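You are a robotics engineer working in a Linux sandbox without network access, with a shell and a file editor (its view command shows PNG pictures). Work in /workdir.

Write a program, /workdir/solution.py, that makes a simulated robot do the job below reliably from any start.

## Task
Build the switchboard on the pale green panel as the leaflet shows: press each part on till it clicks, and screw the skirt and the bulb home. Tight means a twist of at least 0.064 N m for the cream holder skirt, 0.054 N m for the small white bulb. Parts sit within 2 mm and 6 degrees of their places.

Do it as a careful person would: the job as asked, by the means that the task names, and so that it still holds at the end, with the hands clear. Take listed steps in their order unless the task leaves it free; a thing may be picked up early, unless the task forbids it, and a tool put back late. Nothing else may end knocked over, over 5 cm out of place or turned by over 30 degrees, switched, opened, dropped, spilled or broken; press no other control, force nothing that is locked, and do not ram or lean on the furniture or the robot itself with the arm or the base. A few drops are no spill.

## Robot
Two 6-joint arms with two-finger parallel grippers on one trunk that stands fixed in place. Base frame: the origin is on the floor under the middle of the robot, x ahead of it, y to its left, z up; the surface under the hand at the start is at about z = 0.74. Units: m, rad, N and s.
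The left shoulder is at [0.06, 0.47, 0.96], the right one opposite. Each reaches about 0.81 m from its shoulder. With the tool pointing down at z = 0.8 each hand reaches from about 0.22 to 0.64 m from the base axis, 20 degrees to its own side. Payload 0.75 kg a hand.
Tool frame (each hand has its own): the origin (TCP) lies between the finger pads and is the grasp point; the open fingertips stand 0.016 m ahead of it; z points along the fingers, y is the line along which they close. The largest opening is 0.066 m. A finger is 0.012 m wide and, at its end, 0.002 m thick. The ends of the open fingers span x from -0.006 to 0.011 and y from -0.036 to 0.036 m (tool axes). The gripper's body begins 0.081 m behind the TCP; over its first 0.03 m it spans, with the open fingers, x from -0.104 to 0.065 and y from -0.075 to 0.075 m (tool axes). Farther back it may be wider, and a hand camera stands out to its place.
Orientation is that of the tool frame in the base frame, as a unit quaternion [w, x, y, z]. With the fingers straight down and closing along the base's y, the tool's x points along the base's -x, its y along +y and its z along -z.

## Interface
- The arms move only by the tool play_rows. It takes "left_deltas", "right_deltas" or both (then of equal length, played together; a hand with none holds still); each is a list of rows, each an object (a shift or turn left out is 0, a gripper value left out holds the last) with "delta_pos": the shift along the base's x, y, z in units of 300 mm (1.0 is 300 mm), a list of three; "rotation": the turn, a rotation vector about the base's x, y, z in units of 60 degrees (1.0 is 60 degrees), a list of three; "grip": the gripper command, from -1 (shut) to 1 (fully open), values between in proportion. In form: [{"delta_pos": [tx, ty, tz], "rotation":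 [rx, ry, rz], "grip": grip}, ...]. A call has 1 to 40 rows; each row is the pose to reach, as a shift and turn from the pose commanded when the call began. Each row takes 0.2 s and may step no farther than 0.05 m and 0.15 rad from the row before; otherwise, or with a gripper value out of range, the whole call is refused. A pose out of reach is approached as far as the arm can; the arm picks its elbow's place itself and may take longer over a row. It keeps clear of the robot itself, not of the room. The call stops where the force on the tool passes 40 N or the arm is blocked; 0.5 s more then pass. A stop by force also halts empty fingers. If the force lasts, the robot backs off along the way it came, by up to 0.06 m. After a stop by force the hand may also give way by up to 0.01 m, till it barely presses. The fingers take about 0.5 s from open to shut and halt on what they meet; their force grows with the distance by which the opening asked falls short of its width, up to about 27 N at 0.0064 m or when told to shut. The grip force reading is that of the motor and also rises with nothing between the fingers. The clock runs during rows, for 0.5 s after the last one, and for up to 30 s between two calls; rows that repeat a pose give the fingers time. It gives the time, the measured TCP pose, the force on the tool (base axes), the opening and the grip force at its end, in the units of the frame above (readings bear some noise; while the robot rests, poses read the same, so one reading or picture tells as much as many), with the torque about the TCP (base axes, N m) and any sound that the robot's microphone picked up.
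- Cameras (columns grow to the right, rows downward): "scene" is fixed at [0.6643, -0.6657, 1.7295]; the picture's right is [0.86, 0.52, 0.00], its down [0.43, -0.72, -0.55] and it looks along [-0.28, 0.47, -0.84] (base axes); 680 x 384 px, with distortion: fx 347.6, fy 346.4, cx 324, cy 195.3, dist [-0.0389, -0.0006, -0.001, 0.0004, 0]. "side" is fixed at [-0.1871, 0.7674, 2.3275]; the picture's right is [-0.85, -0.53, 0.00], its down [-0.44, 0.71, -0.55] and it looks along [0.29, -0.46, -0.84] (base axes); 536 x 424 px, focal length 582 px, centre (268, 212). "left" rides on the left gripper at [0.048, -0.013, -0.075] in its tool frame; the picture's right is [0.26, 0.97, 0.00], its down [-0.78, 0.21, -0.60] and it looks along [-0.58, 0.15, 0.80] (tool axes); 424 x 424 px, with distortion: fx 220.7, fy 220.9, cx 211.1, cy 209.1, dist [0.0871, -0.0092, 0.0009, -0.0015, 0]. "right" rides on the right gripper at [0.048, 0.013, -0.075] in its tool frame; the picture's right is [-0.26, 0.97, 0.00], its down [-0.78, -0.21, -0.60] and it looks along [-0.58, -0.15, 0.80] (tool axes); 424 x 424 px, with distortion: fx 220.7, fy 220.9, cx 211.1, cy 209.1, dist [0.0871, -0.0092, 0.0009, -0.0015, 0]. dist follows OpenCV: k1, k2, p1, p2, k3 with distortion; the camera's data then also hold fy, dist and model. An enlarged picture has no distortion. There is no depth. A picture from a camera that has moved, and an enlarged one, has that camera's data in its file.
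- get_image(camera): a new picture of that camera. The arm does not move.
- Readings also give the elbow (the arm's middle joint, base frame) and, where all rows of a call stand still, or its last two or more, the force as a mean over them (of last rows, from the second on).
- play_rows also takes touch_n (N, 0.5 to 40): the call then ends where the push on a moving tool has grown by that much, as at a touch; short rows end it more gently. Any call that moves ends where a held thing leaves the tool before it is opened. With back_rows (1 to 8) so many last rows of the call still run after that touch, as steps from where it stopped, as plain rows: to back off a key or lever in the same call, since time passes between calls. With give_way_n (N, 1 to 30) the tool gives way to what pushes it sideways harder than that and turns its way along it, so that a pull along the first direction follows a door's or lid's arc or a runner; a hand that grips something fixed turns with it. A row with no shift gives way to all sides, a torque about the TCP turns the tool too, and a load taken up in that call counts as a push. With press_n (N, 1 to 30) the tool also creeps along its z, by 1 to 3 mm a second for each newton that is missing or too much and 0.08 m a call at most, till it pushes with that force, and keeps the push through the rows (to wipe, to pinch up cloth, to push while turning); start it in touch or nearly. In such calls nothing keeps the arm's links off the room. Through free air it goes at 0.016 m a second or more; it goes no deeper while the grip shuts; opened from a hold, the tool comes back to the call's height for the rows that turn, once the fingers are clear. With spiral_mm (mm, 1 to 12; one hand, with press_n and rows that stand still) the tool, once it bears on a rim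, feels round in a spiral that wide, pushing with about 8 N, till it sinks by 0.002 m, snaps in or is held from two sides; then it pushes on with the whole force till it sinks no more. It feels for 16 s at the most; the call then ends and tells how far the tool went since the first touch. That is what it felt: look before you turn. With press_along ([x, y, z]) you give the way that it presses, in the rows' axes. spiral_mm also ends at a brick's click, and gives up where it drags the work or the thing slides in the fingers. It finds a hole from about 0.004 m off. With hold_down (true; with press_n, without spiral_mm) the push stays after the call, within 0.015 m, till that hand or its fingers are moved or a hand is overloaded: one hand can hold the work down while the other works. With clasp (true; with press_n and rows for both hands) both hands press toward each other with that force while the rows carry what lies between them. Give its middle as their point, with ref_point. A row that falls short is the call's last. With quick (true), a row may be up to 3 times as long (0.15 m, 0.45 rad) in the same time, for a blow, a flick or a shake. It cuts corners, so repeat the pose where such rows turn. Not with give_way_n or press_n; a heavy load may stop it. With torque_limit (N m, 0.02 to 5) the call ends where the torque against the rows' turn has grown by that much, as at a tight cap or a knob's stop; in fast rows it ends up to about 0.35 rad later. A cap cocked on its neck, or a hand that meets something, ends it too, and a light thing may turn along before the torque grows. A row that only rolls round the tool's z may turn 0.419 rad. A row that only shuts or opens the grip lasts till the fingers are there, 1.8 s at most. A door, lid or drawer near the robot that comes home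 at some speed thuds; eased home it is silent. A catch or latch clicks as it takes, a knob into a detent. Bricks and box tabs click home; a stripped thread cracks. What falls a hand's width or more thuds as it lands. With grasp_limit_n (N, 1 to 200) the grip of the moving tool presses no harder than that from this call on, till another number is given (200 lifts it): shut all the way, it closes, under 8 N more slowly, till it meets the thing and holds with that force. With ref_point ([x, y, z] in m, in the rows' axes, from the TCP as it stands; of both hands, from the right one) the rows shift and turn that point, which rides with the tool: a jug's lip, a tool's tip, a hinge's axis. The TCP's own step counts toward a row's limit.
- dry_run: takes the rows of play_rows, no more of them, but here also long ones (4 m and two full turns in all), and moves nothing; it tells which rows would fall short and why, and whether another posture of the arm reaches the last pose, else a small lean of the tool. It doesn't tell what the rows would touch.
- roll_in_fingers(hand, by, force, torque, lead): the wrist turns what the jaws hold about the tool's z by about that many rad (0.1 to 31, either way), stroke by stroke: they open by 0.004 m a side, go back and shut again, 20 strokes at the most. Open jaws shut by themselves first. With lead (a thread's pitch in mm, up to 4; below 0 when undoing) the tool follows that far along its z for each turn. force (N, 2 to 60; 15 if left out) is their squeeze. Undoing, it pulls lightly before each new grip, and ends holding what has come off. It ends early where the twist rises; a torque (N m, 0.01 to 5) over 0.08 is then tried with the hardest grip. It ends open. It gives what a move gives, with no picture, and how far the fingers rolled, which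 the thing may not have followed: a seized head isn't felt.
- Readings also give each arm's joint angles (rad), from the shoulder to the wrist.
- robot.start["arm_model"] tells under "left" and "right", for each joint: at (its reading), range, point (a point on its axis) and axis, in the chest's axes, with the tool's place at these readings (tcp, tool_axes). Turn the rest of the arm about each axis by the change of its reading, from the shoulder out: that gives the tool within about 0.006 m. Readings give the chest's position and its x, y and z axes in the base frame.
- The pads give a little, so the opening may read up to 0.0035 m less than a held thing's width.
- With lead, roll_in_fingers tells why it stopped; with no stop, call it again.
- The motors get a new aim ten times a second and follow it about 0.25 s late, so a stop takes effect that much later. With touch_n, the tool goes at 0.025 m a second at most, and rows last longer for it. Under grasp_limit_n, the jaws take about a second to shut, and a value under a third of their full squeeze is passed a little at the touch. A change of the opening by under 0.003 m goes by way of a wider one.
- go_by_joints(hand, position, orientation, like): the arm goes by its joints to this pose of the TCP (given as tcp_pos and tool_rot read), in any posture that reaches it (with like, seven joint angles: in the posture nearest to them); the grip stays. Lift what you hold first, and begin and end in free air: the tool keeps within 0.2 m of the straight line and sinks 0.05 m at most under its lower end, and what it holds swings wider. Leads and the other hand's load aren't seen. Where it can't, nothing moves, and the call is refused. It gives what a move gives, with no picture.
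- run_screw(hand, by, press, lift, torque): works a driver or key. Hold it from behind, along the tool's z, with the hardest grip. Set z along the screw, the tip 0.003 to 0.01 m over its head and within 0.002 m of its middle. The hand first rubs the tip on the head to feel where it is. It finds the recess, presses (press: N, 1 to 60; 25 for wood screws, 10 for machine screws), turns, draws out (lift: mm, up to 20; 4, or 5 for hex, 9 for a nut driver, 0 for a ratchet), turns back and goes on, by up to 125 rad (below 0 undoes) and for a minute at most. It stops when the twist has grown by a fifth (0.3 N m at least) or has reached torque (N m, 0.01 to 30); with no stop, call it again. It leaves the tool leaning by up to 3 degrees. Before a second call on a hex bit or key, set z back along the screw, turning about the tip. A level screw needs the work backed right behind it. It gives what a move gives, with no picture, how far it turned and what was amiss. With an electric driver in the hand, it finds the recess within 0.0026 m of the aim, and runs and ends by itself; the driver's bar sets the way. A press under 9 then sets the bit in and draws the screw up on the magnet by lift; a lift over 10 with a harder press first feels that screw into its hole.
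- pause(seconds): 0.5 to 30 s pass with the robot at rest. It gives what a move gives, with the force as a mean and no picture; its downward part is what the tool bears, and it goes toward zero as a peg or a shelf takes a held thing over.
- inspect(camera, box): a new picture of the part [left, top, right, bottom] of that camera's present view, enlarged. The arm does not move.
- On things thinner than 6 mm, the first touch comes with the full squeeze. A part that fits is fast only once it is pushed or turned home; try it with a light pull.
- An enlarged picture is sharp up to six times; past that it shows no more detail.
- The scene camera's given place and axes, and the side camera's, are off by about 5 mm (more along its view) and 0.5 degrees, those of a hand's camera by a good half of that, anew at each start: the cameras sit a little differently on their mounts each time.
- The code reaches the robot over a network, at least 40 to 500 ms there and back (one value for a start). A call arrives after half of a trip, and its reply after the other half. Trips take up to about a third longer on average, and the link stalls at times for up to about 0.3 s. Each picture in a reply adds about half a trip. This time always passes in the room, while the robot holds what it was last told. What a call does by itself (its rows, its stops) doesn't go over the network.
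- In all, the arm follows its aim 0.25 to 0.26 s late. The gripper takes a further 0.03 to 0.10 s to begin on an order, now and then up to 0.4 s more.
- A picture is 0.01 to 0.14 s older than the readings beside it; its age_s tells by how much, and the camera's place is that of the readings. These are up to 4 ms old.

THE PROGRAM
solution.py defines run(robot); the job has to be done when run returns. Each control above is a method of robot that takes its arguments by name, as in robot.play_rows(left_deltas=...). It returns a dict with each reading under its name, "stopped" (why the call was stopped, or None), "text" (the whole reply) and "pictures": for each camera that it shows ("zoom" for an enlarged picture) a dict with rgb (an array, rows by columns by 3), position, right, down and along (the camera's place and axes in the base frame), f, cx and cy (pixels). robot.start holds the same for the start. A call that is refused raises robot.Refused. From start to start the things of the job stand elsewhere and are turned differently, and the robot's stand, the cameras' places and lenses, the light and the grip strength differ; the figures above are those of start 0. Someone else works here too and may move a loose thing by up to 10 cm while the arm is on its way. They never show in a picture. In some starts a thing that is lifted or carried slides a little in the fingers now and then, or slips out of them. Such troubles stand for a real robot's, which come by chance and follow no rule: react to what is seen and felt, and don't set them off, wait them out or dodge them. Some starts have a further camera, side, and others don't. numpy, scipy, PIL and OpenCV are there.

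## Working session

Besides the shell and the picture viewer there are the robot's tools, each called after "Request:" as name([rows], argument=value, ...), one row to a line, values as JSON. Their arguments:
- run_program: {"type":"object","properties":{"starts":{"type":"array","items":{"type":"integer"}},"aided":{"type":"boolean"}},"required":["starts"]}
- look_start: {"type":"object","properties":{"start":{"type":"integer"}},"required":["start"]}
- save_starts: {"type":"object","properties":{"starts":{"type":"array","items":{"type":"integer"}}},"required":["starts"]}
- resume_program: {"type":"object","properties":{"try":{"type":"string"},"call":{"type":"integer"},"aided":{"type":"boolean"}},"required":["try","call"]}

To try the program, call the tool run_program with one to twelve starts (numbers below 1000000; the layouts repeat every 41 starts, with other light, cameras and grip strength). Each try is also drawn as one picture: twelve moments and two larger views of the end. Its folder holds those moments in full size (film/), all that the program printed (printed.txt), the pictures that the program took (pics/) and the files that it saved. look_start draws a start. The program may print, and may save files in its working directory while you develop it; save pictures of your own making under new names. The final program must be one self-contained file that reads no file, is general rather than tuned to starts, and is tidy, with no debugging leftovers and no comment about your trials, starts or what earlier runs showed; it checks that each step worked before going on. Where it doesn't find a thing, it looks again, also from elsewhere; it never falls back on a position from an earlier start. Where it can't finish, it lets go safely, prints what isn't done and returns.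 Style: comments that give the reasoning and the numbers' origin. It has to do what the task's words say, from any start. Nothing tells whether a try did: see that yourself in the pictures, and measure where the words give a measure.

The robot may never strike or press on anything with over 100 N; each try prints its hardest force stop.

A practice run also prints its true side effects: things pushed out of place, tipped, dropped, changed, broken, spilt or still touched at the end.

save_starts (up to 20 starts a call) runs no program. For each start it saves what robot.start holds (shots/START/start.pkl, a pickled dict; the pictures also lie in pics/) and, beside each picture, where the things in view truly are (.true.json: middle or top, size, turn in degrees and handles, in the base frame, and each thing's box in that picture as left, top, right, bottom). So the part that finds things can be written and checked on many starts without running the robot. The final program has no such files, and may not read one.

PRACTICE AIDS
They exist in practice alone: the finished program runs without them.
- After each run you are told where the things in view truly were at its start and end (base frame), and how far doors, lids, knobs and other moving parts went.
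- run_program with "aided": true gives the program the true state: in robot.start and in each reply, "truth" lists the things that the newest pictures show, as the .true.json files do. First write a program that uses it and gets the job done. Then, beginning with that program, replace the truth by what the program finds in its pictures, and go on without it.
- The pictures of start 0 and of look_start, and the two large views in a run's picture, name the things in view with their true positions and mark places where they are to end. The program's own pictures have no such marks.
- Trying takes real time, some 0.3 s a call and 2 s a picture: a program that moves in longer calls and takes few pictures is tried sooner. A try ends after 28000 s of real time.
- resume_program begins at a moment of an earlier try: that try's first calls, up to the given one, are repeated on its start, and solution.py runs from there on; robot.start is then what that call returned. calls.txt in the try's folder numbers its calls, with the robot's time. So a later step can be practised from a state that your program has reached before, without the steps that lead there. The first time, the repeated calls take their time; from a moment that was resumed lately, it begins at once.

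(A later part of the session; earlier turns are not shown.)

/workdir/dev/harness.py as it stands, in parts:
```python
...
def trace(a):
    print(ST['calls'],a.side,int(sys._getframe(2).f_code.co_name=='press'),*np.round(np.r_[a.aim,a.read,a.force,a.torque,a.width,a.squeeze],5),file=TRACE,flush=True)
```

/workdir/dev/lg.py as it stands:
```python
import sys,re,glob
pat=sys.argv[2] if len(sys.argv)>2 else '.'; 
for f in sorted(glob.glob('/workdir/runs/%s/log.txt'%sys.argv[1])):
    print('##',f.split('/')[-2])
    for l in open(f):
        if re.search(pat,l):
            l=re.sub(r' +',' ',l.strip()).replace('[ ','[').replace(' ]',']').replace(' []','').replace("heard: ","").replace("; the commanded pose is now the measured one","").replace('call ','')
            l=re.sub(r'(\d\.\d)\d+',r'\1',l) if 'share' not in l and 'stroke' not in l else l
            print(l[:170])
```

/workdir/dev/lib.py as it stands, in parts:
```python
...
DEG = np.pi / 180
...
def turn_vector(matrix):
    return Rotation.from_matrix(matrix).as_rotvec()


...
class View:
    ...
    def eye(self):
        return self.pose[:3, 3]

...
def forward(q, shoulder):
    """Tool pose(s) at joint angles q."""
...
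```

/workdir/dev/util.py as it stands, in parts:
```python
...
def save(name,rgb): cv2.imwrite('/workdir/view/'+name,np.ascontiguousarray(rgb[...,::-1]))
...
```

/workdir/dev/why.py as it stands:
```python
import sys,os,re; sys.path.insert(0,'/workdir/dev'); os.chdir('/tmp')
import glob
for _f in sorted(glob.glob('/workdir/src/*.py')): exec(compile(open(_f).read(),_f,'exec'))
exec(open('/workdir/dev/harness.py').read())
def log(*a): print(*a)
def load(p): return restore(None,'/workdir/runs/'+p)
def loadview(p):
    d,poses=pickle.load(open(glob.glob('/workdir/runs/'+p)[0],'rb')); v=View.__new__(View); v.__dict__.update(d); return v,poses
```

Request:
run_program(starts=[2,3,8,13,17,21,25,36])

```text
start 2: the program ran to its end; ended at 1417 s after 775 calls; force stops 2, the hardest at 40 N; side effects: none; picture: runs/022_start2/film.png
truly, at the start (base frame, m): black circuit breaker middle [0.554, 0.108, 0.77], turned 147.0 degrees; white fuse base middle [0.45, 0.099, 0.758], turned -64.0 degrees; white fuse carrier middle [0.556, 0.309, 0.758], turned 176.0 degrees; brown fuse base middle [0.621, 0.272, 0.758], turned -143.0 degrees; brown fuse carrier middle [0.35, 0.208, 0.753], turned -12.0 degrees; cream light switch middle [0.346, -0.142, 0.752], turned 177.0 degrees; cream light switch middle [0.619, -0.038, 0.761], turned 47.0 degrees; cream light switch middle [0.353, 0.275, 0.758], turned 143.0 degrees; rubber cable bush middle [0.348, 0.33, 0.748], turned 100.0 degrees; rubber cable bush middle [0.348, -0.018, 0.746], turned 108.0 degrees; pilot lamp body middle [0.614, 0.19, 0.761], turned 73.0 degrees; red lamp lens middle [0.419, 0.228, 0.757], turned 165.0 degrees; grey fan regulator middle [0.528, -0.486, 0.766], turned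 -62.0 degrees; black regulator knob middle [0.622, -0.232, 0.757], turned -9.0 degrees; outlet contact base middle [0.389, -0.428, 0.759], turned 135.0 degrees; white outlet cover middle [0.778, -0.442, 0.746], turned 126.0 degrees
truly, at the end (base frame, m): black circuit breaker middle [0.553, 0.108, 0.77], turned 147.0 degrees; white fuse base middle [0.538, -0.074, 0.773], turned -90.0 degrees; white fuse carrier middle [0.539, -0.073, 0.788], turned 89.0 degrees; brown fuse base middle [0.538, -0.118, 0.773], turned -91.0 degrees; brown fuse carrier middle [0.537, -0.118, 0.784], turned -91.0 degrees; cream light switch middle [0.346, -0.142, 0.752], turned 177.0 degrees; cream light switch middle [0.618, -0.038, 0.761], turned 47.0 degrees; cream light switch middle [0.35, 0.275, 0.757], turned 146.0 degrees; rubber cable bush middle [0.348, 0.33, 0.748], turned 100.0 degrees; rubber cable bush middle [0.348, -0.018, 0.746], turned 108.0 degrees; pilot lamp body middle [0.613, 0.19, 0.761], turned 73.0 degrees; red lamp lens middle [0.418, 0.228, 0.757], turned 165.0 degrees; grey fan regulator middle [0.527, -0.486, 0.766], turned -62.0 degrees; black regulator knob middle [0.621, -0.232, 0.757], turned -9.0 degrees; outlet contact base middle [0.388, -0.428, 0.759], turned 135.0 degrees; white outlet cover middle [0.778, -0.442, 0.746], turned 126.0 degrees
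DONE [] ['white carrier']

start 3: the program ran to its end; ended at 2351 s after 1465 calls; force stops 0; side effects: none; picture: runs/022_start3/film.png
truly, at the start (base frame, m): black circuit breaker middle [0.511, 0.171, 0.77], turned -57.0 degrees; white fuse base middle [0.377, 0.355, 0.749], turned -21.0 degrees; white fuse carrier middle [0.492, 0.277, 0.762], turned 60.0 degrees; brown fuse base middle [0.435, 0.242, 0.758], turned -178.0 degrees; brown fuse carrier middle [0.483, 0.361, 0.753], turned -82.0 degrees; cream light switch middle [0.3, -0.181, 0.757], turned -93.0 degrees; cream light switch middle [0.356, 0.177, 0.761], turned 113.0 degrees; cream light switch middle [0.623, 0.034, 0.757], turned -107.0 degrees; rubber cable bush middle [0.515, 0.062, 0.757], turned 116.0 degrees; rubber cable bush middle [0.518, -0.276, 0.757], turned -12.0 degrees; pilot lamp body middle [0.651, 0.161, 0.752], turned 104.0 degrees; red lamp lens middle [0.287, 0.009, 0.748], turned 125.0 degrees; grey fan regulator middle [0.617, -0.341, 0.763], turned -21.0 degrees; black regulator knob middle [0.457, -0.384, 0.757], turned 118.0 degrees; outlet contact base middle [0.341, -0.481, 0.759], turned 89.0 degrees; white outlet cover middle [0.307, -0.232, 0.753], turned 89.0 degrees
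truly, at the end (base frame, m): black circuit breaker middle [0.51, 0.171, 0.77], turned -57.0 degrees; white fuse base middle [0.487, -0.074, 0.773], turned 90.0 degrees; white fuse carrier middle [0.487, -0.074, 0.785], turned -90.0 degrees; brown fuse base middle [0.487, -0.118, 0.773], turned -90.0 degrees; brown fuse carrier middle [0.487, -0.118, 0.784], turned 90.0 degrees; cream light switch middle [0.298, -0.181, 0.757], turned -91.0 degrees; cream light switch middle [0.355, 0.177, 0.761], turned 113.0 degrees; cream light switch middle [0.624, 0.035, 0.757], turned -105.0 degrees; rubber cable bush middle [0.514, 0.062, 0.757], turned 116.0 degrees; rubber cable bush middle [0.517, -0.276, 0.757], turned -12.0 degrees; pilot lamp body middle [0.651, 0.161, 0.752], turned 104.0 degrees; red lamp lens middle [0.287, 0.009, 0.748], turned 125.0 degrees; grey fan regulator middle [0.618, -0.341, 0.763], turned -20.0 degrees; black regulator knob middle [0.456, -0.384, 0.757], turned 118.0 degrees; outlet contact base middle [0.34, -0.481, 0.759], turned 89.0 degrees; white outlet cover middle [0.306, -0.232, 0.752], turned 90.0 degrees
DONE [18] []

start 8: the program ran to its end; ended at 4085 s after 2962 calls; force stops 4, the hardest at 40 N; side effects: sw bulb is still touched; picture: runs/022_start8/film.png
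truly, at the start (base frame, m): black circuit breaker middle [0.467, 0.372, 0.77], turned -26.0 degrees; white fuse base middle [0.665, 0.373, 0.756], turned -108.0 degrees; white fuse carrier middle [0.345, 0.439, 0.753], turned 135.0 degrees; brown fuse base middle [0.56, 0.393, 0.758], turned -60.0 degrees; brown fuse carrier middle [0.571, 0.314, 0.762], turned -164.0 degrees; cream light switch middle [0.389, 0.179, 0.761], turned -13.0 degrees; cream light switch middle [0.635, 0.263, 0.761], turned -101.0 degrees; cream light switch middle [0.444, 0.245, 0.761], turned -65.0 degrees; rubber cable bush middle [0.366, 0.116, 0.757], turned -170.0 degrees; rubber cable bush middle [0.443, 0.436, 0.748], turned -172.0 degrees; pilot lamp body middle [0.668, 0.161, 0.752], turned -59.0 degrees; red lamp lens middle [0.351, 0.264, 0.748], turned -11.0 degrees; grey fan regulator middle [0.647, -0.191, 0.766], turned -15.0 degrees; black regulator knob middle [0.347, -0.176, 0.748], turned 155.0 degrees; outlet contact base middle [0.569, -0.209, 0.759], turned 44.0 degrees; white outlet cover middle [0.545, -0.409, 0.755], turned 178.0 degrees
truly, at the end (base frame, m): black circuit breaker middle [0.467, 0.373, 0.77], turned -26.0 degrees; white fuse base middle [0.539, 0.029, 0.772], turned 91.0 degrees; white fuse carrier middle [0.538, 0.029, 0.784], turned 91.0 degrees; brown fuse base middle [0.539, -0.015, 0.774], turned -91.0 degrees; brown fuse carrier middle [0.539, -0.015, 0.785], turned -91.0 degrees; cream light switch middle [0.389, 0.18, 0.761], turned -13.0 degrees; cream light switch middle [0.635, 0.265, 0.761], turned -101.0 degrees; cream light switch middle [0.444, 0.246, 0.761], turned -65.0 degrees; rubber cable bush middle [0.366, 0.117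, 0.757], turned -170.0 degrees; rubber cable bush middle [0.443, 0.436, 0.748], turned -172.0 degrees; pilot lamp body middle [0.668, 0.161, 0.752], turned -59.0 degrees; red lamp lens middle [0.351, 0.264, 0.748], turned -11.0 degrees; grey fan regulator middle [0.647, -0.189, 0.766], turned -15.0 degrees; black regulator knob middle [0.347, -0.176, 0.748], turned 155.0 degrees; outlet contact base middle [0.569, -0.207, 0.759], turned 44.0 degrees; white outlet cover middle [0.546, -0.407, 0.755], turned 178.0 degrees
FAILED [] SystemError('dev time cap')

start 13: the program ran to its end; ended at 3716 s after 1881 calls; force stops 0; side effects: none; picture: runs/022_start13/film.png
truly, at the start (base frame, m): black circuit breaker middle [0.591, -0.182, 0.77], turned 101.0 degrees; white fuse base middle [0.399, 0.25, 0.758], turned 127.0 degrees; white fuse carrier middle [0.634, -0.029, 0.751], turned -153.0 degrees; brown fuse base middle [0.627, 0.093, 0.749], turned 3.0 degrees; brown fuse carrier middle [0.316, 0.255, 0.762], turned -61.0 degrees; cream light switch middle [0.328, 0.071, 0.761], turned 149.0 degrees; cream light switch middle [0.426, 0.367, 0.752], turned -68.0 degrees; cream light switch middle [0.42, 0.091, 0.761], turned -117.0 degrees; rubber cable bush middle [0.497, 0.125, 0.757], turned -164.0 degrees; pilot lamp body middle [0.419, 0.313, 0.749], turned 90.0 degrees; red lamp lens middle [0.557, 0.195, 0.757], turned -51.0 degrees; grey fan regulator middle [0.603, -0.249, 0.766], turned 130.0 degrees; black regulator knob middle [0.514, -0.414, 0.757], turned 34.0 degrees; outlet contact base middle [0.582, -0.336, 0.759], turned 34.0 degrees; white outlet cover middle [0.445, -0.397, 0.755], turned -35.0 degrees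; lamp holder base middle [0.3, -0.259, 0.765], turned -178.0 degrees
truly, at the end (base frame, m): black circuit breaker middle [0.592, -0.181, 0.77], turned 101.0 degrees; white fuse base middle [0.49, -0.072, 0.773], turned -90.0 degrees; white fuse carrier middle [0.49, -0.072, 0.785], turned -90.0 degrees; brown fuse base middle [0.49, -0.116, 0.773], turned 90.0 degrees; brown fuse carrier middle [0.49, -0.116, 0.784], turned 90.0 degrees; cream light switch middle [0.329, 0.071, 0.761], turned 149.0 degrees; cream light switch middle [0.426, 0.367, 0.752], turned -68.0 degrees; cream light switch middle [0.421, 0.091, 0.761], turned -117.0 degrees; rubber cable bush middle [0.498, 0.125, 0.757], turned -164.0 degrees; pilot lamp body middle [0.419, 0.313, 0.749], turned 90.0 degrees; red lamp lens middle [0.558, 0.196, 0.757], turned -51.0 degrees; grey fan regulator middle [0.605, -0.248, 0.766], turned 130.0 degrees; black regulator knob middle [0.516, -0.414, 0.757], turned 34.0 degrees; outlet contact base middle [0.584, -0.335, 0.759], turned 34.0 degrees; white outlet cover middle [0.447, -0.397, 0.755], turned -35.0 degrees; lamp holder base middle [0.49, -0.21, 0.782], turned -14.0 degrees
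DONE [18] []

start 17: the program ran to its end; ended at 2240 s after 1405 calls; force stops 0; side effects: none; picture: runs/022_start17/film.png
truly, at the start (base frame, m): black circuit breaker middle [0.411, 0.128, 0.77], turned -2.0 degrees; white fuse base middle [0.294, 0.258, 0.758], turned 117.0 degrees; white fuse carrier middle [0.445, 0.414, 0.753], turned 157.0 degrees; brown fuse base middle [0.473, 0.177, 0.758], turned 80.0 degrees; brown fuse carrier middle [0.329, 0.096, 0.762], turned -57.0 degrees; cream light switch middle [0.49, 0.305, 0.761], turned -131.0 degrees; cream light switch middle [0.257, -0.126, 0.758], turned -27.0 degrees; cream light switch middle [0.587, 0.157, 0.752], turned -151.0 degrees; rubber cable bush middle [0.57, -0.146, 0.746], turned 90.0 degrees; rubber cable bush middle [0.512, -0.115, 0.757], turned -144.0 degrees; pilot lamp body middle [0.246, 0.203, 0.752], turned -57.0 degrees; red lamp lens middle [0.621, 0.251, 0.748], turned -119.0 degrees; grey fan regulator middle [0.36, -0.259, 0.766], turned 30.0 degrees; black regulator knob middle [0.57, -0.306, 0.748], turned -126.0 degrees; outlet contact base middle [0.496, -0.462, 0.759], turned 103.0 degrees; white outlet cover middle [0.315, -0.44, 0.755], turned -55.0 degrees
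truly, at the end (base frame, m): black circuit breaker middle [0.412, 0.129, 0.77], turned -2.0 degrees; white fuse base middle [0.44, -0.021, 0.773], turned -90.0 degrees; white fuse carrier middle [0.439, -0.021, 0.785], turned -91.0 degrees; brown fuse base middle [0.44, -0.065, 0.773], turned 89.0 degrees; brown fuse carrier middle [0.44, -0.065, 0.785], turned -90.0 degrees; cream light switch middle [0.491, 0.307, 0.761], turned -131.0 degrees; cream light switch middle [0.254, -0.125, 0.757], turned -18.0 degrees; cream light switch middle [0.587, 0.157, 0.752], turned -151.0 degrees; rubber cable bush middle [0.57, -0.146, 0.746], turned 90.0 degrees; rubber cable bush middle [0.513, -0.113, 0.757], turned -144.0 degrees; pilot lamp body middle [0.246, 0.203, 0.752], turned -57.0 degrees; red lamp lens middle [0.621, 0.251, 0.748], turned -119.0 degrees; grey fan regulator middle [0.361, -0.258, 0.766], turned 30.0 degrees; black regulator knob middle [0.57, -0.306, 0.748], turned -126.0 degrees; outlet contact base middle [0.497, -0.46, 0.759], turned 103.0 degrees; white outlet cover middle [0.316, -0.439, 0.755], turned -55.0 degrees
DONE [18] []

start 21: the program ran to its end; ended at 869 s after 571 calls; force stops 2, the hardest at 40 N; side effects: sw fuse1 is still touched; picture: runs/022_start21/film.png
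truly, at the start (base frame, m): black circuit breaker middle [0.507, 0.076, 0.77], turned -10.0 degrees; white fuse base middle [0.624, -0.082, 0.758], turned 104.0 degrees; white fuse carrier middle [0.347, 0.126, 0.753], turned 170.0 degrees; brown fuse base middle [0.668, 0.185, 0.754], turned 170.0 degrees; brown fuse carrier middle [0.555, 0.227, 0.762], turned 28.0 degrees; cream light switch middle [0.503, 0.362, 0.752], turned 135.0 degrees; cream light switch middle [0.424, 0.332, 0.752], turned 108.0 degrees; cream light switch middle [0.483, 0.247, 0.761], turned -25.0 degrees; rubber cable bush middle [0.619, 0.247, 0.757], turned 68.0 degrees; rubber cable bush middle [0.454, 0.171, 0.757], turned 107.0 degrees; pilot lamp body middle [0.464, 0.058, 0.761], turned 94.0 degrees; red lamp lens middle [0.346, -0.042, 0.748], turned 14.0 degrees; grey fan regulator middle [0.413, -0.378, 0.766], turned -143.0 degrees; black regulator knob middle [0.644, -0.345, 0.757], turned 87.0 degrees; outlet contact base middle [0.569, -0.481, 0.759], turned 160.0 degrees; white outlet cover middle [0.463, -0.548, 0.754], turned 141.0 degrees
truly, at the end (base frame, m): black circuit breaker middle [0.506, 0.076, 0.77], turned -10.0 degrees; white fuse base middle [0.536, -0.073, 0.773], turned 89.0 degrees; white fuse carrier middle [0.347, 0.126, 0.753], turned 170.0 degrees; brown fuse base middle [0.536, -0.117, 0.773], turned -91.0 degrees; brown fuse carrier middle [0.554, 0.227, 0.762], turned 28.0 degrees; cream light switch middle [0.503, 0.362, 0.752], turned 135.0 degrees; cream light switch middle [0.424, 0.332, 0.752], turned 108.0 degrees; cream light switch middle [0.482, 0.247, 0.761], turned -25.0 degrees; rubber cable bush middle [0.618, 0.247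, 0.757], turned 68.0 degrees; rubber cable bush middle [0.453, 0.171, 0.757], turned 107.0 degrees; pilot lamp body middle [0.463, 0.058, 0.761], turned 94.0 degrees; red lamp lens middle [0.346, -0.042, 0.748], turned 14.0 degrees; grey fan regulator middle [0.412, -0.378, 0.766], turned -143.0 degrees; black regulator knob middle [0.643, -0.345, 0.757], turned 87.0 degrees; outlet contact base middle [0.568, -0.481, 0.759], turned 160.0 degrees; white outlet cover middle [0.462, -0.549, 0.754], turned 142.0 degrees
FAILED [2] Trouble(Trouble('the brown base does not click'))

start 25: the program ran to its end; ended at 1289 s after 652 calls; force stops 0; side effects: none; picture: runs/022_start25/film.png
truly, at the start (base frame, m): black circuit breaker middle [0.574, 0.318, 0.77], turned 27.0 degrees; white fuse base middle [0.603, 0.136, 0.758], turned 122.0 degrees; white fuse carrier middle [0.636, 0.308, 0.753], turned -159.0 degrees; brown fuse base middle [0.495, 0.512, 0.749], turned -32.0 degrees; brown fuse carrier middle [0.282, 0.338, 0.751], turned 31.0 degrees; cream light switch middle [0.388, 0.232, 0.761], turned 115.0 degrees; cream light switch middle [0.294, 0.112, 0.757], turned 57.0 degrees; cream light switch middle [0.37, 0.51, 0.752], turned -116.0 degrees; rubber cable bush middle [0.554, -0.014, 0.757], turned -34.0 degrees; rubber cable bush middle [0.276, 0.206, 0.748], turned -79.0 degrees; pilot lamp body middle [0.533, 0.399, 0.761], turned -154.0 degrees; red lamp lens middle [0.458, 0.251, 0.757], turned 16.0 degrees; grey fan regulator middle [0.587, -0.29, 0.766], turned 162.0 degrees; black regulator knob middle [0.614, -0.128, 0.753], turned -23.0 degrees; outlet contact base middle [0.575, -0.216, 0.759], turned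 -59.0 degrees; white outlet cover middle [0.394, -0.319, 0.755], turned 11.0 degrees
truly, at the end (base frame, m): black circuit breaker middle [0.574, 0.319, 0.77], turned 27.0 degrees; white fuse base middle [0.488, 0.078, 0.773], turned 90.0 degrees; white fuse carrier middle [0.488, 0.079, 0.785], turned 90.0 degrees; brown fuse base middle [0.488, 0.034, 0.773], turned 90.0 degrees; brown fuse carrier middle [0.488, 0.035, 0.785], turned 90.0 degrees; cream light switch middle [0.388, 0.233, 0.761], turned 115.0 degrees; cream light switch middle [0.293, 0.112, 0.757], turned 58.0 degrees; cream light switch middle [0.37, 0.51, 0.752], turned -116.0 degrees; rubber cable bush middle [0.554, -0.013, 0.757], turned -34.0 degrees; rubber cable bush middle [0.276, 0.206, 0.748], turned -79.0 degrees; pilot lamp body middle [0.533, 0.4, 0.761], turned -153.0 degrees; red lamp lens middle [0.458, 0.252, 0.757], turned 16.0 degrees; grey fan regulator middle [0.587, -0.289, 0.766], turned 163.0 degrees; black regulator knob middle [0.615, -0.128, 0.753], turned -25.0 degrees; outlet contact base middle [0.575, -0.215, 0.759], turned -59.0 degrees; white outlet cover middle [0.394, -0.318, 0.755], turned 11.0 degrees
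DONE [18] []

start 36: the program ran to its end; ended at 1464 s after 930 calls; force stops 2, the hardest at 41 N; side effects: none; picture: runs/022_start36/film.png
truly, at the start (base frame, m): black circuit breaker middle [0.566, 0.262, 0.77], turned 86.0 degrees; white fuse base middle [0.587, 0.167, 0.758], turned -107.0 degrees; white fuse carrier middle [0.64, 0.316, 0.753], turned 127.0 degrees; brown fuse base middle [0.295, 0.547, 0.749], turned 78.0 degrees; brown fuse carrier middle [0.625, 0.415, 0.751], turned -15.0 degrees; cream light switch middle [0.355, 0.456, 0.761], turned -62.0 degrees; cream light switch middle [0.435, 0.561, 0.752], turned 135.0 degrees; cream light switch middle [0.339, 0.36, 0.761], turned -118.0 degrees; rubber cable bush middle [0.45, 0.367, 0.757], turned -89.0 degrees; rubber cable bush middle [0.409, 0.452, 0.757], turned -9.0 degrees; pilot lamp body middle [0.568, 0.488, 0.761], turned -176.0 degrees; red lamp lens middle [0.525, 0.512, 0.748], turned -28.0 degrees; grey fan regulator middle [0.499, -0.392, 0.757], turned -169.0 degrees; black regulator knob middle [0.28, -0.084, 0.748], turned -124.0 degrees; outlet contact base middle [0.337, -0.366, 0.755], turned -84.0 degrees; white outlet cover middle [0.401, -0.297, 0.755], turned 111.0 degrees
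truly, at the end (base frame, m): black circuit breaker middle [0.518, 0.283, 0.77], turned 85.0 degrees; white fuse base middle [0.488, 0.128, 0.774], turned -90.0 degrees; white fuse carrier middle [0.488, 0.128, 0.786], turned -90.0 degrees; brown fuse base middle [0.391, 0.359, 0.758], turned 31.0 degrees; brown fuse carrier middle [0.491, 0.092, 0.775], turned -91.0 degrees; cream light switch middle [0.355, 0.457, 0.761], turned -62.0 degrees; cream light switch middle [0.435, 0.561, 0.752], turned 135.0 degrees; cream light switch middle [0.339, 0.362, 0.761], turned -115.0 degrees; rubber cable bush middle [0.45, 0.368, 0.757], turned -90.0 degrees; rubber cable bush middle [0.409, 0.453, 0.757], turned -9.0 degrees; pilot lamp body middle [0.568, 0.489, 0.761], turned -176.0 degrees; red lamp lens middle [0.525, 0.512, 0.748], turned -28.0 degrees; grey fan regulator middle [0.499, -0.392, 0.757], turned -169.0 degrees; black regulator knob middle [0.28, -0.084, 0.748], turned -124.0 degrees; outlet contact base middle [0.337, -0.366, 0.754], turned -85.0 degrees; white outlet cover middle [0.401, -0.296, 0.755], turned 111.0 degrees
FAILED [4, 18] Trouble(Trouble('no grasp takes the bulb to its seat'))
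```

```bash
cd /workdir; python3 dev/lg.py '022_start25' 'stroke|MEND|TROUBLE|^ *on \[|=====|!!|FAILED' | sed -n '/skirt/,$p' | cut -c1-170 | head -70
```

```text
===== ('skirt', 'holder')
!! 424 fetch>set_on>slide_in>steer ['pop']
on [-0.1 -0.8 5.8] [-0.0 0.4 0.0] [-4.5 -4.7 8.2] 43.5
MEND 1 holder
!! 437 secure>mend>press_again>press ['snap']
strokes right cost 4.4 lean 23 angle 120
stroke h 5.9 turned 120 dz 0.6 w 44.3 sq 8.6 [-14. -19.1 1.6] tw 0 -3 -8 -3 1 -4 -2 -3 -2
stroke h 5.3 turned 120 dz -0.6 w 44.6 sq 7.8 [-17.9 -22.6 4.1] tw 1 8 2 -5 -7 -2 -3 -5 -2
stroke h 4.4 turned 30 dz -0.5 w 44.1 sq 8.9 [21.4 15.5 -3.4] tw -6 -2 11
stroke h 3.9 turned 120 dz -0.5 w 43.5 sq 9.6 [-15.4 -20.7 3.5] tw -8 -5 -9 -7 -10 -10 -8 -4 -2
stroke h 3.0 turned 120 dz -0.9 w 44.1 sq 8.6 [-17.4 -22.6 3.4] tw 3 -4 3 2 -4 0 -3 4 -5
stroke h 2.2 turned 120 dz -0.5 w 44.2 sq 8.7 [-16.7 -22.1 4.2] tw -2 3 -2 -1 -2 -7 -7 -7 -8 -1 -6 -3 -5 -2 -3 -1 0 5 -3 -1 -8 0 -7 -4 -5
stroke h 1.7 turned 120 dz -0.6 w 43.6 sq 9.4 [-17.7 -24. 4.1] tw 6 -2 -1 -4 -2 -8 -5 0 5 -7 -5 2 -10 -2 -12 1 -4 -7 -6 -11 -5 -3 -7 -3 5
stroke h 0.4 turned 20 dz -0.3 w 43.8 sq 9.0 [21.1 13.7 -3.8] tw 0 6 -4 7 12
stroke h 0.4 turned 25 dz -0.5 w 43.3 sq 8.7 [22.8 16.9 -7.5] tw 1 7 8 10 -1 18
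stroke h 0.5 turned 5 dz -0.8 w 44.1 sq 8.6 [24.1 14.7 -5.9] tw 6 24
===== ('bulb', 'holder')
TROUBLE no grasp takes the bulb to its seat fetch>taking>taking
TROUBLE no grasp takes the bulb to its seat fetch>taking>taking
TROUBLE no grasp takes the bulb to its seat fetch>taking>taking
TROUBLE no grasp takes the bulb to its seat fetch>taking>taking
TROUBLE no grasp takes the bulb to its seat fetch>taking>taking
TROUBLE no grasp takes the bulb to its seat fetch>taking>taking
STEP FAILED no grasp takes the bulb to its seat
```

```bash
cd /workdir && cat > /tmp/t3.py <<'E'
exec(open('/workdir/dev/why.py').read())
import glob
K=[]
for run in sorted(glob.glob('/workdir/runs/022_*')):
    d=np.loadtxt(run+'/trace.txt'); aim,read,F,T=d[:,3:9],d[:,9:15],d[:,15:18],d[:,18:21]
    sh=np.array([.06,0,.96])
    tau=[]
    for q,f,t in zip(read,F,T):
        here,moved=forward(q,sh),forward(q+1e-6*np.eye(6),sh)
        J=np.hstack([moved[:,:3,3]-here[:3,3],turn_vector(moved[:,:3,:3]@here[:3,:3].T)]).T/1e-6
        tau.append(J.T@np.r_[f,t])
    tau=np.array(tau); e=read-aim
    np.save(run+'/tau.npy',np.c_[d[:,:3],e,tau,read])
    ok=np.abs(e[:,5])<3*DEG
    print(run[-8:],len(d),'tau sd',tau[ok].std(0),'corr',np.array([np.corrcoef(e[ok,j],tau[ok,j])[0,1] for j in range(6)]))
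    still=np.flatnonzero((np.abs(np.diff(aim,axis=0)).max(1)<1e-9)&(d[1:,21]>d[:-1,21]-.001)&(d[1:,22]<3)&(d[:-1,22]<3))
    print('   still',len(still),'dT sd',np.diff(T,axis=0)[still].std(0)/1.414,'de',np.diff(e,axis=0)[still].std(0)/DEG)
    p=np.flatnonzero((d[1:,2]==1)&(d[:-1,2]==1)&(np.diff(d[:,0])==1))
    K.append(np.c_[np.diff(e,axis=0)[p],np.diff(tau,axis=0)[p]])
K=np.vstack(K); print(len(K))
for j in range(6):
    x,y=K[:,j],K[:,6+j]; print(j+1,'k: %.1f .. %.1f'%(x@y/(x@x),y@y/(x@y)),'sd e %.2f tau %.2f'%(x.std()/DEG,y.std()))
E
python3 /tmp/t3.py; grep -n "def pause\|mean" -r runs/011_start0/printed.txt | head -5
```

```text
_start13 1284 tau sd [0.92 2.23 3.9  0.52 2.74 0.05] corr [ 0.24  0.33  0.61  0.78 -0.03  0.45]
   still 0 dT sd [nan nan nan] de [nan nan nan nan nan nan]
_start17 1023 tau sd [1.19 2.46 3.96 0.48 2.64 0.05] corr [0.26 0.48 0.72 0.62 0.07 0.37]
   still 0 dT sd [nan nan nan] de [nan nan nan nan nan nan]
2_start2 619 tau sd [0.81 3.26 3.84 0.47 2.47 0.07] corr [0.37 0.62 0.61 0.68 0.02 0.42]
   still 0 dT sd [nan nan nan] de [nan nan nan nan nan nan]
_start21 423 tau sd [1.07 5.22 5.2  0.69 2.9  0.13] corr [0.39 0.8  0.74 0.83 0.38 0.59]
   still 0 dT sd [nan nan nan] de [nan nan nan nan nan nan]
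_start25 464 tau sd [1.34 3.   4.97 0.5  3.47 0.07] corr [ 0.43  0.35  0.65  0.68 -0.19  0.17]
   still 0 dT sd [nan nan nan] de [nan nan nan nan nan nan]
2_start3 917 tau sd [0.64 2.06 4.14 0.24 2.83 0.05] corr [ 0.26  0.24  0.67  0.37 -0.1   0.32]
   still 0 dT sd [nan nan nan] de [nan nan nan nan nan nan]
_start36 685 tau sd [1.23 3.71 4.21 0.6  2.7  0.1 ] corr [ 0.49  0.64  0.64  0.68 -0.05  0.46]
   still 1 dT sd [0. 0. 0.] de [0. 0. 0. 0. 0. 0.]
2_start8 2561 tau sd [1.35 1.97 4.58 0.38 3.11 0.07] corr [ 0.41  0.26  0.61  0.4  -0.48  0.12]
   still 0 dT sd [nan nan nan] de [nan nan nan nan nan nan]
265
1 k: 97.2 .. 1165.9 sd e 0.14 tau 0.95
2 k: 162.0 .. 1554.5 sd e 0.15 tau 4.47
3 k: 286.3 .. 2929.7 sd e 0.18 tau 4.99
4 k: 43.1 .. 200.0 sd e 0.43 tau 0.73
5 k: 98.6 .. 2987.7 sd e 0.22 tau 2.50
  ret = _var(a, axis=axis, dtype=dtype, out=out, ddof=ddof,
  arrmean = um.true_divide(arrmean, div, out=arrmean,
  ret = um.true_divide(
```

```bash
cd /workdir && python3 dev/lg.py '022_start*' 'TROUBLE|FAILED|UNBAL|stopped' | cut -c1-150 | awk '{k=$0; gsub(/[0-9]+/,"",k); if(k==p){n++} else {if(n)print "   x"n+1; print; n=0}; p=k}' | head -120
```

```text
## 022_start13
TROUBLE the fingers miss the holder in its seat secure>mend>press_again
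   x2
TROUBLE the bulb is not to be found fetch>locate
   x6
STEP FAILED the bulb is not to be found
## 022_start17
TROUBLE the brown carrier is not to be found fetch>locate
   x2
TROUBLE the fingers miss the holder in its seat secure>mend>press_again
   x2
TROUBLE the bulb is not to be found fetch>locate
STEP FAILED the bulb is not to be found
## 022_start2
!! 236 fetch>press_on>press ['pop', 'stopped in row 1 (right hand): the force on the tool passed its limit at 40 N (the readings are from after the st
!! 291 secure>mend>press_again>press ['pop', 'stopped in row 1 (right hand): the force on the tool passed its limit at 40 N (the readings are from aft
UNBALANCED 1
TROUBLE the bulb does not go down onto its thread fetch>set_on
TROUBLE the fingers miss the holder in its seat secure>mend>press_again
## 022_start21
TROUBLE the brown base does not click secure>press_again
   x3
!! 453 secure>push_home>press ['stopped in row 1 (right hand): the force on the tool passed its limit at 40 N (the readings are from after the stop); 
TROUBLE the brown base does not click secure>press_again
   x2
!! 554 secure>push_home>press ['stopped in row 1 (right hand): the force on the tool passed its limit at 40 N (the readings are from after the stop); 
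TROUBLE the brown base does not click secure>press_again
STEP FAILED the brown base does not click
## 022_start25
TROUBLE no grasp takes the bulb to its seat fetch>taking>taking
   x6
STEP FAILED no grasp takes the bulb to its seat
## 022_start3
TROUBLE the holder is not to be seen in its seat secure>mend>press_again>see_seated
   x2
TROUBLE the bulb is not to be found fetch>locate
   x6
STEP FAILED the bulb is not to be found
## 022_start36
TROUBLE the white carrier has slid in the fingers fetch>set_down>check_grasp
TROUBLE the fingers have met something secure>press_again>come_down
   x2
!! 424 secure>press_again>open_to ['stopped in row 2 (left hand): the held thing left the tool']
TROUBLE the fingers miss the brown carrier in its seat secure>press_again
TROUBLE the fingers have met something secure>press_again>come_down
   x2
!! 507 secure>push_home>press ['stopped in row 1 (left hand): the force on the tool passed its limit at 40 N (the readings are from after the stop); t
TROUBLE the fingers have met something secure>press_again>come_down
!! 541 secure>push_home>press ['stopped in row 1 (left hand): the force on the tool passed its limit at 41 N (the readings are from after the stop); t
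TROUBLE the brown carrier is not to be seen in its seat secure>press_again>see_seated
TROUBLE the brown carrier is not to be seen in its seat secure>push_home>see_seated
TROUBLE the brown carrier is not in the fingers fetch>take
TROUBLE the fingers have met something fetch>take>come_down
STEP FAILED the fingers have met something
TROUBLE the bulb is not where it was fetch>take>see_lying
TROUBLE no grasp takes the bulb to its seat fetch>taking>taking
   x6
STEP FAILED no grasp takes the bulb to its seat
## 022_start8
TROUBLE out of reach secure>press_again>come_over>travel
!! 237 secure>push_home>press ['stopped in row 1 (left hand): the force on the tool passed its limit at 40 N (the readings are from after the stop); t
TROUBLE the white carrier is not to be seen in its seat secure>press_again>see_seated
TROUBLE the white carrier is not to be seen in its seat secure>push_home>see_seated
TROUBLE the white carrier is not where it was fetch>take>see_lying
TROUBLE the fingers have met something fetch>take>come_down
TROUBLE the white carrier is not where it was fetch>take>see_lying
TROUBLE the white carrier is not to be found fetch>locate
!! 1002 secure>mend>press_again>press ['stopped in row 1 (right hand): the force on the tool passed its limit at 40 N (the readings are from after the
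!! 1020 secure>mend>press_again>press ['pop', 'stopped in row 1 (right hand): the force on the tool passed its limit at 40 N (the readings are from af
!! 1053 secure>mend>press_again>press ['pop', 'stopped in row 1 (left hand): the force on the tool passed its limit at 40 N (the readings are from aft
UNBALANCED 3
TROUBLE the bulb does not come home secure>screw_home
```

```bash
cd /workdir && cat > /tmp/t4.py <<'E'
import numpy as np,glob
np.set_printoptions(precision=3,suppress=True,linewidth=200)
D=[]
for run in sorted(glob.glob('/workdir/runs/022_*')):
    d=np.loadtxt(run+'/trace.txt'); 
    still=np.flatnonzero((np.abs(np.diff(d[:,3:9],axis=0)).max(1)<1e-9)&(d[1:,21]<.003)&(np.abs(np.diff(d[:,9:15],axis=0)).max(1)<.002))
    D.append(np.diff(d[:,15:21],axis=0)[still])
D=np.vstack(D); print(len(D),D.std(0)/1.414); print(D[:10])
d=np.loadtxt('/workdir/runs/022_start25/trace.txt'); t=np.load('/workdir/runs/022_start25/tau.npy')
k=np.flatnonzero((d[:,0]>=505)&(d[:,0]<=610))
for i in k[::1][20:75]: print(int(d[i,0]),'e456',np.round((d[i,12:15]-d[i,6:9])*57.3,2),'T',d[i,18:21],'F',d[i,15:18],'q6 %.1f'%(d[i,14]*57.3),'w %.1f'%(d[i,21]*1e3))
E
python3 /tmp/t4.py
```

```text
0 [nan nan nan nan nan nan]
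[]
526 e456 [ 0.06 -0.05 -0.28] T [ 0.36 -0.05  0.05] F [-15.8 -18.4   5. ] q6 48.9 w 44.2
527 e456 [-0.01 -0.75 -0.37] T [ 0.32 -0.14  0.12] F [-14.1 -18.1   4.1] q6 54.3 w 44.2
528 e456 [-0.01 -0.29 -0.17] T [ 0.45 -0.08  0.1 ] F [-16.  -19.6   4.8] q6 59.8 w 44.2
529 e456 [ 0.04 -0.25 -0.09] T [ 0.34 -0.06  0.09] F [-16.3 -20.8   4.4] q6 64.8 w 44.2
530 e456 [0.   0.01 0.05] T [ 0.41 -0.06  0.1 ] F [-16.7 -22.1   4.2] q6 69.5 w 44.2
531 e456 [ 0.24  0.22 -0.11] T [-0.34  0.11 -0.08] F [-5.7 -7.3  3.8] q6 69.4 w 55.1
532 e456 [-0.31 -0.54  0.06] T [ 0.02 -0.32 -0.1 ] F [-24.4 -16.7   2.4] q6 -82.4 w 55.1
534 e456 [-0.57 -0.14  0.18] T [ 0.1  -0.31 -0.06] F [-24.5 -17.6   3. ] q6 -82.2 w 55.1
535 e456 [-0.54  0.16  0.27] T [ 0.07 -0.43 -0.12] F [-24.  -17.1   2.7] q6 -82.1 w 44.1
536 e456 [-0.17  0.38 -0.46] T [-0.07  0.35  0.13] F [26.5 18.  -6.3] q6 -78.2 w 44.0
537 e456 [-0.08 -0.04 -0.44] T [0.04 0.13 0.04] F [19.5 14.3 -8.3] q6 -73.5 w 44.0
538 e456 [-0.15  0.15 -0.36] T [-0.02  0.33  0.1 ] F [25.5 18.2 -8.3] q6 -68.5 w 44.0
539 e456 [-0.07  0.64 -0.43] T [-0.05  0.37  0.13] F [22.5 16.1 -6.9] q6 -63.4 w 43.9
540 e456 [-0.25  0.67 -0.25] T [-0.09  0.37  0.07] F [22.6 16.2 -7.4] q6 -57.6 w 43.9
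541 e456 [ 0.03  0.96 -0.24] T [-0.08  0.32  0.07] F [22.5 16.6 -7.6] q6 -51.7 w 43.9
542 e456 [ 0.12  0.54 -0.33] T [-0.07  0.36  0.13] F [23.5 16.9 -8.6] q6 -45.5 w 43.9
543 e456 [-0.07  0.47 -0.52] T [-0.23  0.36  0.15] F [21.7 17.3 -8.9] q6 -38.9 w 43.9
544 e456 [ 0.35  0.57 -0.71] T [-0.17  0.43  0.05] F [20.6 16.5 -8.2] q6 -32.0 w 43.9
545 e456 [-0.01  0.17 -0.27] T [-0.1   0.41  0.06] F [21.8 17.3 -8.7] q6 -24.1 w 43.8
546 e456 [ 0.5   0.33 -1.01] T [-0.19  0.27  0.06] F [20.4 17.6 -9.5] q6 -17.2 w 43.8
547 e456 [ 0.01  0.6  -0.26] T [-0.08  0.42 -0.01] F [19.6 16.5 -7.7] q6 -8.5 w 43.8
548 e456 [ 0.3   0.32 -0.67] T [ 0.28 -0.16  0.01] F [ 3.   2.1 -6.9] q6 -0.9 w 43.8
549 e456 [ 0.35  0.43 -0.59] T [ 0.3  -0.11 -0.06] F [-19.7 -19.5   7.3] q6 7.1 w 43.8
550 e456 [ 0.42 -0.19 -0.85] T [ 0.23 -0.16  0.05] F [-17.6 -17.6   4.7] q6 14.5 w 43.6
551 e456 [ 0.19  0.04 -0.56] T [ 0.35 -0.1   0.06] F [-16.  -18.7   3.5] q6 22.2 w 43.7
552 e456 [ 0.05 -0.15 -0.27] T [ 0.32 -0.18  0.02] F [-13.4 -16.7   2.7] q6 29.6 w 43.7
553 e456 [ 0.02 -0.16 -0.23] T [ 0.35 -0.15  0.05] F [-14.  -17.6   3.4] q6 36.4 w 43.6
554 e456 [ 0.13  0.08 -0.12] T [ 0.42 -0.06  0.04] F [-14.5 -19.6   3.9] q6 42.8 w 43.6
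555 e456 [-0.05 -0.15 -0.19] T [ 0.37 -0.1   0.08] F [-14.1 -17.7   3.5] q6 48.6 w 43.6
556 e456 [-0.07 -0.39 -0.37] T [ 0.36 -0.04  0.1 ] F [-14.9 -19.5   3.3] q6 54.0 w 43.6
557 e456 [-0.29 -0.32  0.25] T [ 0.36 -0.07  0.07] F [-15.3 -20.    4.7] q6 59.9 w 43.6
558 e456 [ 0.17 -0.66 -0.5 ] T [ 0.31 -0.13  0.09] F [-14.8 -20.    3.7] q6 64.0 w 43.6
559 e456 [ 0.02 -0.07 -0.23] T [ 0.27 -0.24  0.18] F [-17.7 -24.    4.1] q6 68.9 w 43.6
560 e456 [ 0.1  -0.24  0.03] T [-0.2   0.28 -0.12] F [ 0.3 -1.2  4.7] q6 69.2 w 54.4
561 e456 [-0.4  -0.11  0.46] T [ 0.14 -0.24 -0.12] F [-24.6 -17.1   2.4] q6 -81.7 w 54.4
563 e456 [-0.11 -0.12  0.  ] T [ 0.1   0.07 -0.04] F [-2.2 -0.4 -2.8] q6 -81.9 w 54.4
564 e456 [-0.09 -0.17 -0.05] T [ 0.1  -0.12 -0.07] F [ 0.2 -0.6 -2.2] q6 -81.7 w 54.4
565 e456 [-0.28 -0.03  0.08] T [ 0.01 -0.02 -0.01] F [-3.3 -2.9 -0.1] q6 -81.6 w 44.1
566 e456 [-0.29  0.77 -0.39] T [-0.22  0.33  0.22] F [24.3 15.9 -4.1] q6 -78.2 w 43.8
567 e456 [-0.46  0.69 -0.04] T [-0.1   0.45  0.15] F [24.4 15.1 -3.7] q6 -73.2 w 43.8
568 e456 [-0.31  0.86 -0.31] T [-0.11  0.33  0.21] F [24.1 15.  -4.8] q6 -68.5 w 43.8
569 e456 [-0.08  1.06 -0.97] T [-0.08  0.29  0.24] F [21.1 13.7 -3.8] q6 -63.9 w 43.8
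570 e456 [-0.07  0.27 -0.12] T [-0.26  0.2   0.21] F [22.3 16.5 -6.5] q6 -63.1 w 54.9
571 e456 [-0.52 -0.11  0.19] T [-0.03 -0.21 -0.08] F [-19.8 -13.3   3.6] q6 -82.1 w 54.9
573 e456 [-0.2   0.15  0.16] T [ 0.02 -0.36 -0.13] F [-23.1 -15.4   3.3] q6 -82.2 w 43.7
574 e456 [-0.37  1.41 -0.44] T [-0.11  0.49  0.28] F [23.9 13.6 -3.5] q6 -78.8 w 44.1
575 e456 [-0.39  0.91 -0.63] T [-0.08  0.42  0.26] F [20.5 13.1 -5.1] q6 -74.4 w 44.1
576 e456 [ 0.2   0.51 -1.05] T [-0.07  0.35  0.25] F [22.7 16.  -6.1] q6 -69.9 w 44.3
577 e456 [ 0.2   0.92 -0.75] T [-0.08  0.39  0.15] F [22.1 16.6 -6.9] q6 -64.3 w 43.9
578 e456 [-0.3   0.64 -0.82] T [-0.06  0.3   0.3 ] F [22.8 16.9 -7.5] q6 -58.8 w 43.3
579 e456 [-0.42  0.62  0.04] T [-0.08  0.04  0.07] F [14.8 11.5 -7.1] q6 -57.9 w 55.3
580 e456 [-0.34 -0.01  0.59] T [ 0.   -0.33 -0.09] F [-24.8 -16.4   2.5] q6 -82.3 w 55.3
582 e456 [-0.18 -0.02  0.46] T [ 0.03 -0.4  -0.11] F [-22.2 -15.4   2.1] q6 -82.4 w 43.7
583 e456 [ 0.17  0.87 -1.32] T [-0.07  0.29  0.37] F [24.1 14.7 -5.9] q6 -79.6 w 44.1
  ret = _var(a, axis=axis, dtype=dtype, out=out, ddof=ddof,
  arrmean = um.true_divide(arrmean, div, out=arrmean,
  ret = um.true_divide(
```

```bash
cd /workdir && for s in 2 3 13; do python3 dev/lg.py 022_start$s 'stroke|MEND|TROUBLE|^ *on \[|=====|!!|FAILED' | sed -n '/skirt/,$p' | sed 's/secure>//; s/screw_home>//' | cut -c1-150 | head -42; done
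```

```text
===== ('skirt', 'holder')
!! 434 fetch>set_on>slide_in>steer ['pop']
on [1. -0.7 5.5] [-0.0 0.1 -0.0] [0.4 -1.2 9.4] 42.8
MEND 1 holder
!! 446 mend>press_again>press ['snap']
strokes right cost 3.8 lean 0 angle 120
stroke h 6.3 turned 120 dz -1.3 w 44.5 sq 8.3 [19.9 12.1 -6.5] tw 0 2 4 6 6 7 6 3 7
stroke h 5.2 turned 90 dz -0.3 w 44.3 sq 8.5 [9. 5.5 -7.4] tw 2 3 7 6 4 1 11
stroke h 4.6 turned 45 dz -0.2 w 43.7 sq 8.3 [1.9 1.4 -7.6] tw 6 5 7 11
stroke h 4.3 turned 120 dz -0.6 w 44.3 sq 8.8 [9.8 6.3 -7.6] tw 1 -4 8 8 7 5 6 7 6
stroke h 3.5 turned 120 dz -0.3 w 44.3 sq 7.7 [10. 5.2 -7.7] tw 3 4 10 9 -1 8 6 9 9
stroke h 2.5 turned 75 dz -0.3 w 43.6 sq 8.5 [20.6 11.8 -4.7] tw 4 7 10 2 5 11
stroke h 2.1 turned 20 dz -0.2 w 44.2 sq 8.4 [-4.4 -1.7 -1.6] tw 3 8 -1 8 11
stroke h 1.9 turned 15 dz -0.5 w 44.2 sq 8.9 [-2.1 -1.4 5.7] tw -1 1 2 12
===== ('bulb', 'holder')
TROUBLE the bulb does not go down onto its thread fetch>set_on
!! 583 fetch>set_on>slide_in>steer ['pop']
on [1.1 0.1 10.4] [-0.0 -0.1 0.1] [4.1 0.7 8.8] 43.0
MEND 1 holder
TROUBLE the fingers miss the holder in its seat mend>press_again
MEND 1 holder
!! 611 mend>press_again>press ['snap']
strokes right cost 3.8 lean 0 angle 120
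stroke h 11.0 turned 120 dz -1.0 w 43.9 sq 9.2 [20.1 12. -1.5] tw -1 5 4 6 10 6 5 7 7
stroke h 9.2 turned 120 dz -2.6 w 43.8 sq 7.6 [21.5 11.5 -2.1] tw -4 6 10 8 3 6 5 9 7
!! 654 stroke ['pop']
stroke h 8.0 turned 120 dz -1.2 w 43.6 sq 8.9 [-0.2 -1.4 -6.4] tw -1 4 5 6 7 5 3 6 3
MEND 1 holder
!! 666 mend>press_again>press ['snap']
strokes right cost 3.8 lean 0 angle 120
stroke h 7.3 turned 120 dz -0.9 w 43.8 sq 9.0 [21. 11.6 0.7] tw 2 4 6 6 8 0 3 7 8
stroke h 5.5 turned 120 dz -1.3 w 43.5 sq 7.5 [21.3 11.3 -1.3] tw 4 2 1 3 3 2 6 3 8
stroke h 4.4 turned 120 dz -1.1 w 43.6 sq 9.5 [21.5 11. -2.8] tw -4 5 4 8 4 6 8 7 8
stroke h 3.1 turned 120 dz -1.0 w 43.9 sq 9.6 [21. 12.6 0.6] tw -3 0 2 8 5 8 7 8 4
!! 728 stroke ['pop']
stroke h 1.7 turned 5 dz -0.2 w 43.6 sq 9.0 [2. 0. 8.4] tw 3 6
MEND 1 holder
!! 739 mend>press_again>open_to ['snap']
strokes right cost 3.8 lean 0 angle 120
stroke h 2.3 turned 45 dz 0.1 w 42.9 sq 8.8 [15.2 7.7 -3.8] tw 2 10 8 0 6 7 5 4 10 13
stroke h 1.4 turned 5 dz -0.9 w 42.7 sq 9.2 [19.1 11.6 -2.7] tw 5 13
stroke h 1.2 turned 10 dz -1.7 w 43.4 sq 9.6 [-13.2 -7.1 3.3] tw 0 5 13
===== ('skirt', 'holder')
on [0.4 -0.9 5.9] [-0.1 0.2 0.0] [-5.4 -3.9 8.8] 43.3
strokes right cost 3.8 lean 0 angle 120
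stroke h 6.0 turned 120 dz -1.1 w 43.6 sq 7.6 [-2.5 -1.3 6.1] tw 3 1 -1 4 0 10 3 1 1
!! 388 stroke ['pop']
stroke h 5.2 turned 60 dz -0.5 w 44.2 sq 8.7 [-6.2 -3.9 1.3] tw 6 0 3 0 5
MEND 1 holder
!! 401 mend>press_again>press ['snap']
strokes right cost 3.8 lean 0 angle 120
!! 413 stroke ['pop']
stroke h 4.9 turned 45 dz -0.5 w 43.7 sq 8.3 [-12.6 -8.1 3.6] tw -6 5 4 7
MEND 1 holder
!! 426 mend>press_again>press ['snap']
strokes right cost 3.8 lean 0 angle 120
stroke h 4.4 turned 15 dz -0.4 w 44.1 sq 7.7 [-2.7 -1.5 6.2] tw 2 11
stroke h 4.4 turned 105 dz -0.9 w 44.4 sq 8.5 [-9.3 -5.7 -0.1] tw 7 10 2 9 1 0 -3 11
stroke h 3.6 turned 15 dz -0.3 w 44.3 sq 8.7 [-9.8 -7.1 4.] tw 2 12
stroke h 3.5 turned 45 dz -0.7 w 43.5 sq 8.9 [-9.6 -6.3 2.2] tw 14 1 6 14
!! 468 stroke ['pop']
stroke h 3.2 turned 60 dz -0.7 w 44.4 sq 8.5 [-12.8 -8.6 1.9] tw 4 5 8 4 10
MEND 1 holder
!! 480 mend>press_again>open_to ['snap']
strokes right cost 3.8 lean 0 angle 120
stroke h 2.6 turned 15 dz 0.1 w 43.9 sq 8.4 [-10.6 -5.9 4.9] tw 7 11
!! 498 stroke ['pop']
stroke h 2.6 turned 45 dz -0.6 w 44.5 sq 8.6 [-13.9 -9.4 3.2] tw -6 -1 8 14
MEND 1 holder
!! 510 mend>press_again>press ['snap']
strokes right cost 3.8 lean 0 angle 120
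stroke h 2.2 turned 40 dz -0.1 w 44.0 sq 9.0 [-7. -2.3 5.1] tw -1 -2 -6 8 -1 -2 0 -3 12
!! 546 stroke ['pop']
stroke h 2.0 turned 70 dz -1.0 w 44.2 sq 8.4 [-2.5 -1.4 4.2] tw 0 6 -3 -7 7 -3 7 1 9 1 1 10 1 7 -2
MEND 1 holder
!! 560 mend>press_again>press ['snap']
strokes right cost 3.8 lean 0 angle 120
stroke h 1.4 turned 25 dz -0.7 w 44.8 sq 8.1 [-7.2 -5.2 3.6] tw 5 -1 9 8 6 13
stroke h 1.2 turned 15 dz -0.5 w 44.1 sq 8.8 [-9.2 -6. 4.7] tw 1 -1 0 11
stroke h 1.1 turned 20 dz 0.3 w 44.2 sq 8.3 [-9.2 -6.3 4.3] tw 4 7 10 8 12
===== ('bulb', 'holder')
!! 617 fetch>set_on>slide_in>steer ['pop']
on [-0.5 0.2 9.8] [0.3 0.4 -0.0] [3. 1.2 10.7] 42.2
MEND 1 holder
===== ('skirt', 'holder')
!! 356 fetch>set_on>slide_in>steer ['pop']
on [-0.5 0.2 6.4] [-0.1 -0.2 -0.0] [-16.5 -8.9 8.1] 44.2
MEND 1 holder
!! 369 mend>press_again>press ['snap']
strokes right cost 3.8 lean 0 angle 120
stroke h 5.9 turned 15 dz -1.2 w 44.9 sq 10.3 [8.9 5. 7.6] tw -1 11
!! 390 stroke ['pop']
stroke h 5.8 turned 105 dz -0.8 w 43.6 sq 9.0 [7.8 4.9 -1.7] tw 1 7 8 1 5 10 7 8
MEND 1 holder
!! 405 mend>press_again>press ['snap']
strokes right cost 3.8 lean 0 angle 120
!! 421 stroke ['pop']
stroke h 5.1 turned 90 dz -0.7 w 43.6 sq 10.1 [14.9 8.4 -2.6] tw -2 10 2 2 10 3 -1
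MEND 1 holder
!! 434 mend>press_again>press ['snap']
strokes right cost 3.8 lean 0 angle 120
!! 450 stroke ['pop']
stroke h 4.6 turned 105 dz -1.6 w 44.5 sq 10.7 [4.6 3.2 -4.9] tw -2 5 2 4 6 6 8 4
MEND 1 holder
!! 463 mend>press_again>press ['snap']
strokes right cost 3.8 lean 0 angle 120
stroke h 3.9 turned 15 dz -1.2 w 44.8 sq 10.3 [9.8 5.8 7.1] tw -5 11
stroke h 3.7 turned 30 dz -0.4 w 44.3 sq 9.7 [14.5 8.9 -0.9] tw 2 1 11
stroke h 3.4 turned 45 dz -1.1 w 44.2 sq 10.2 [14.1 7.6 -2.] tw -1 5 5 11
!! 497 stroke ['pop']
stroke h 3.1 turned 105 dz -0.9 w 43.5 sq 9.4 [12.7 7. -3.] tw -1 4 5 6 8 7 9 12
MEND 1 holder
!! 511 mend>press_again>press ['snap']
strokes right cost 3.8 lean 0 angle 120
stroke h 2.3 turned 25 dz -0.5 w 43.6 sq 9.7 [-4.2 -1.5 -4.4] tw -5 -1 2 0 5 12
stroke h 2.3 turned 10 dz -0.0 w 43.5 sq 10.5 [-0.4 0.4 8.7] tw -5 3 11
!! 552 stroke ['pop']
stroke h 2.1 turned 75 dz 0.4 w 44.1 sq 10.0 [-0.8 -0.9 -3.8] tw -5 1 0 8 8 5 9 7 10 8 8 8 8 7 6 5
MEND 1 holder
!! 564 mend>press_again>press ['snap']
strokes right cost 3.8 lean 0 angle 120
!! 592 stroke ['pop']
stroke h 1.6 turned 90 dz 0.2 w 43.6 sq 8.9 [5.6 3.4 -3.4] tw -4 8 9 10 8 8 0 6 4 9 5 -1 5 2 6 4 7 2 10
MEND 1 holder
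!! 604 mend>press_again>open_to ['snap']
strokes right cost 3.8 lean 0 angle 120
```

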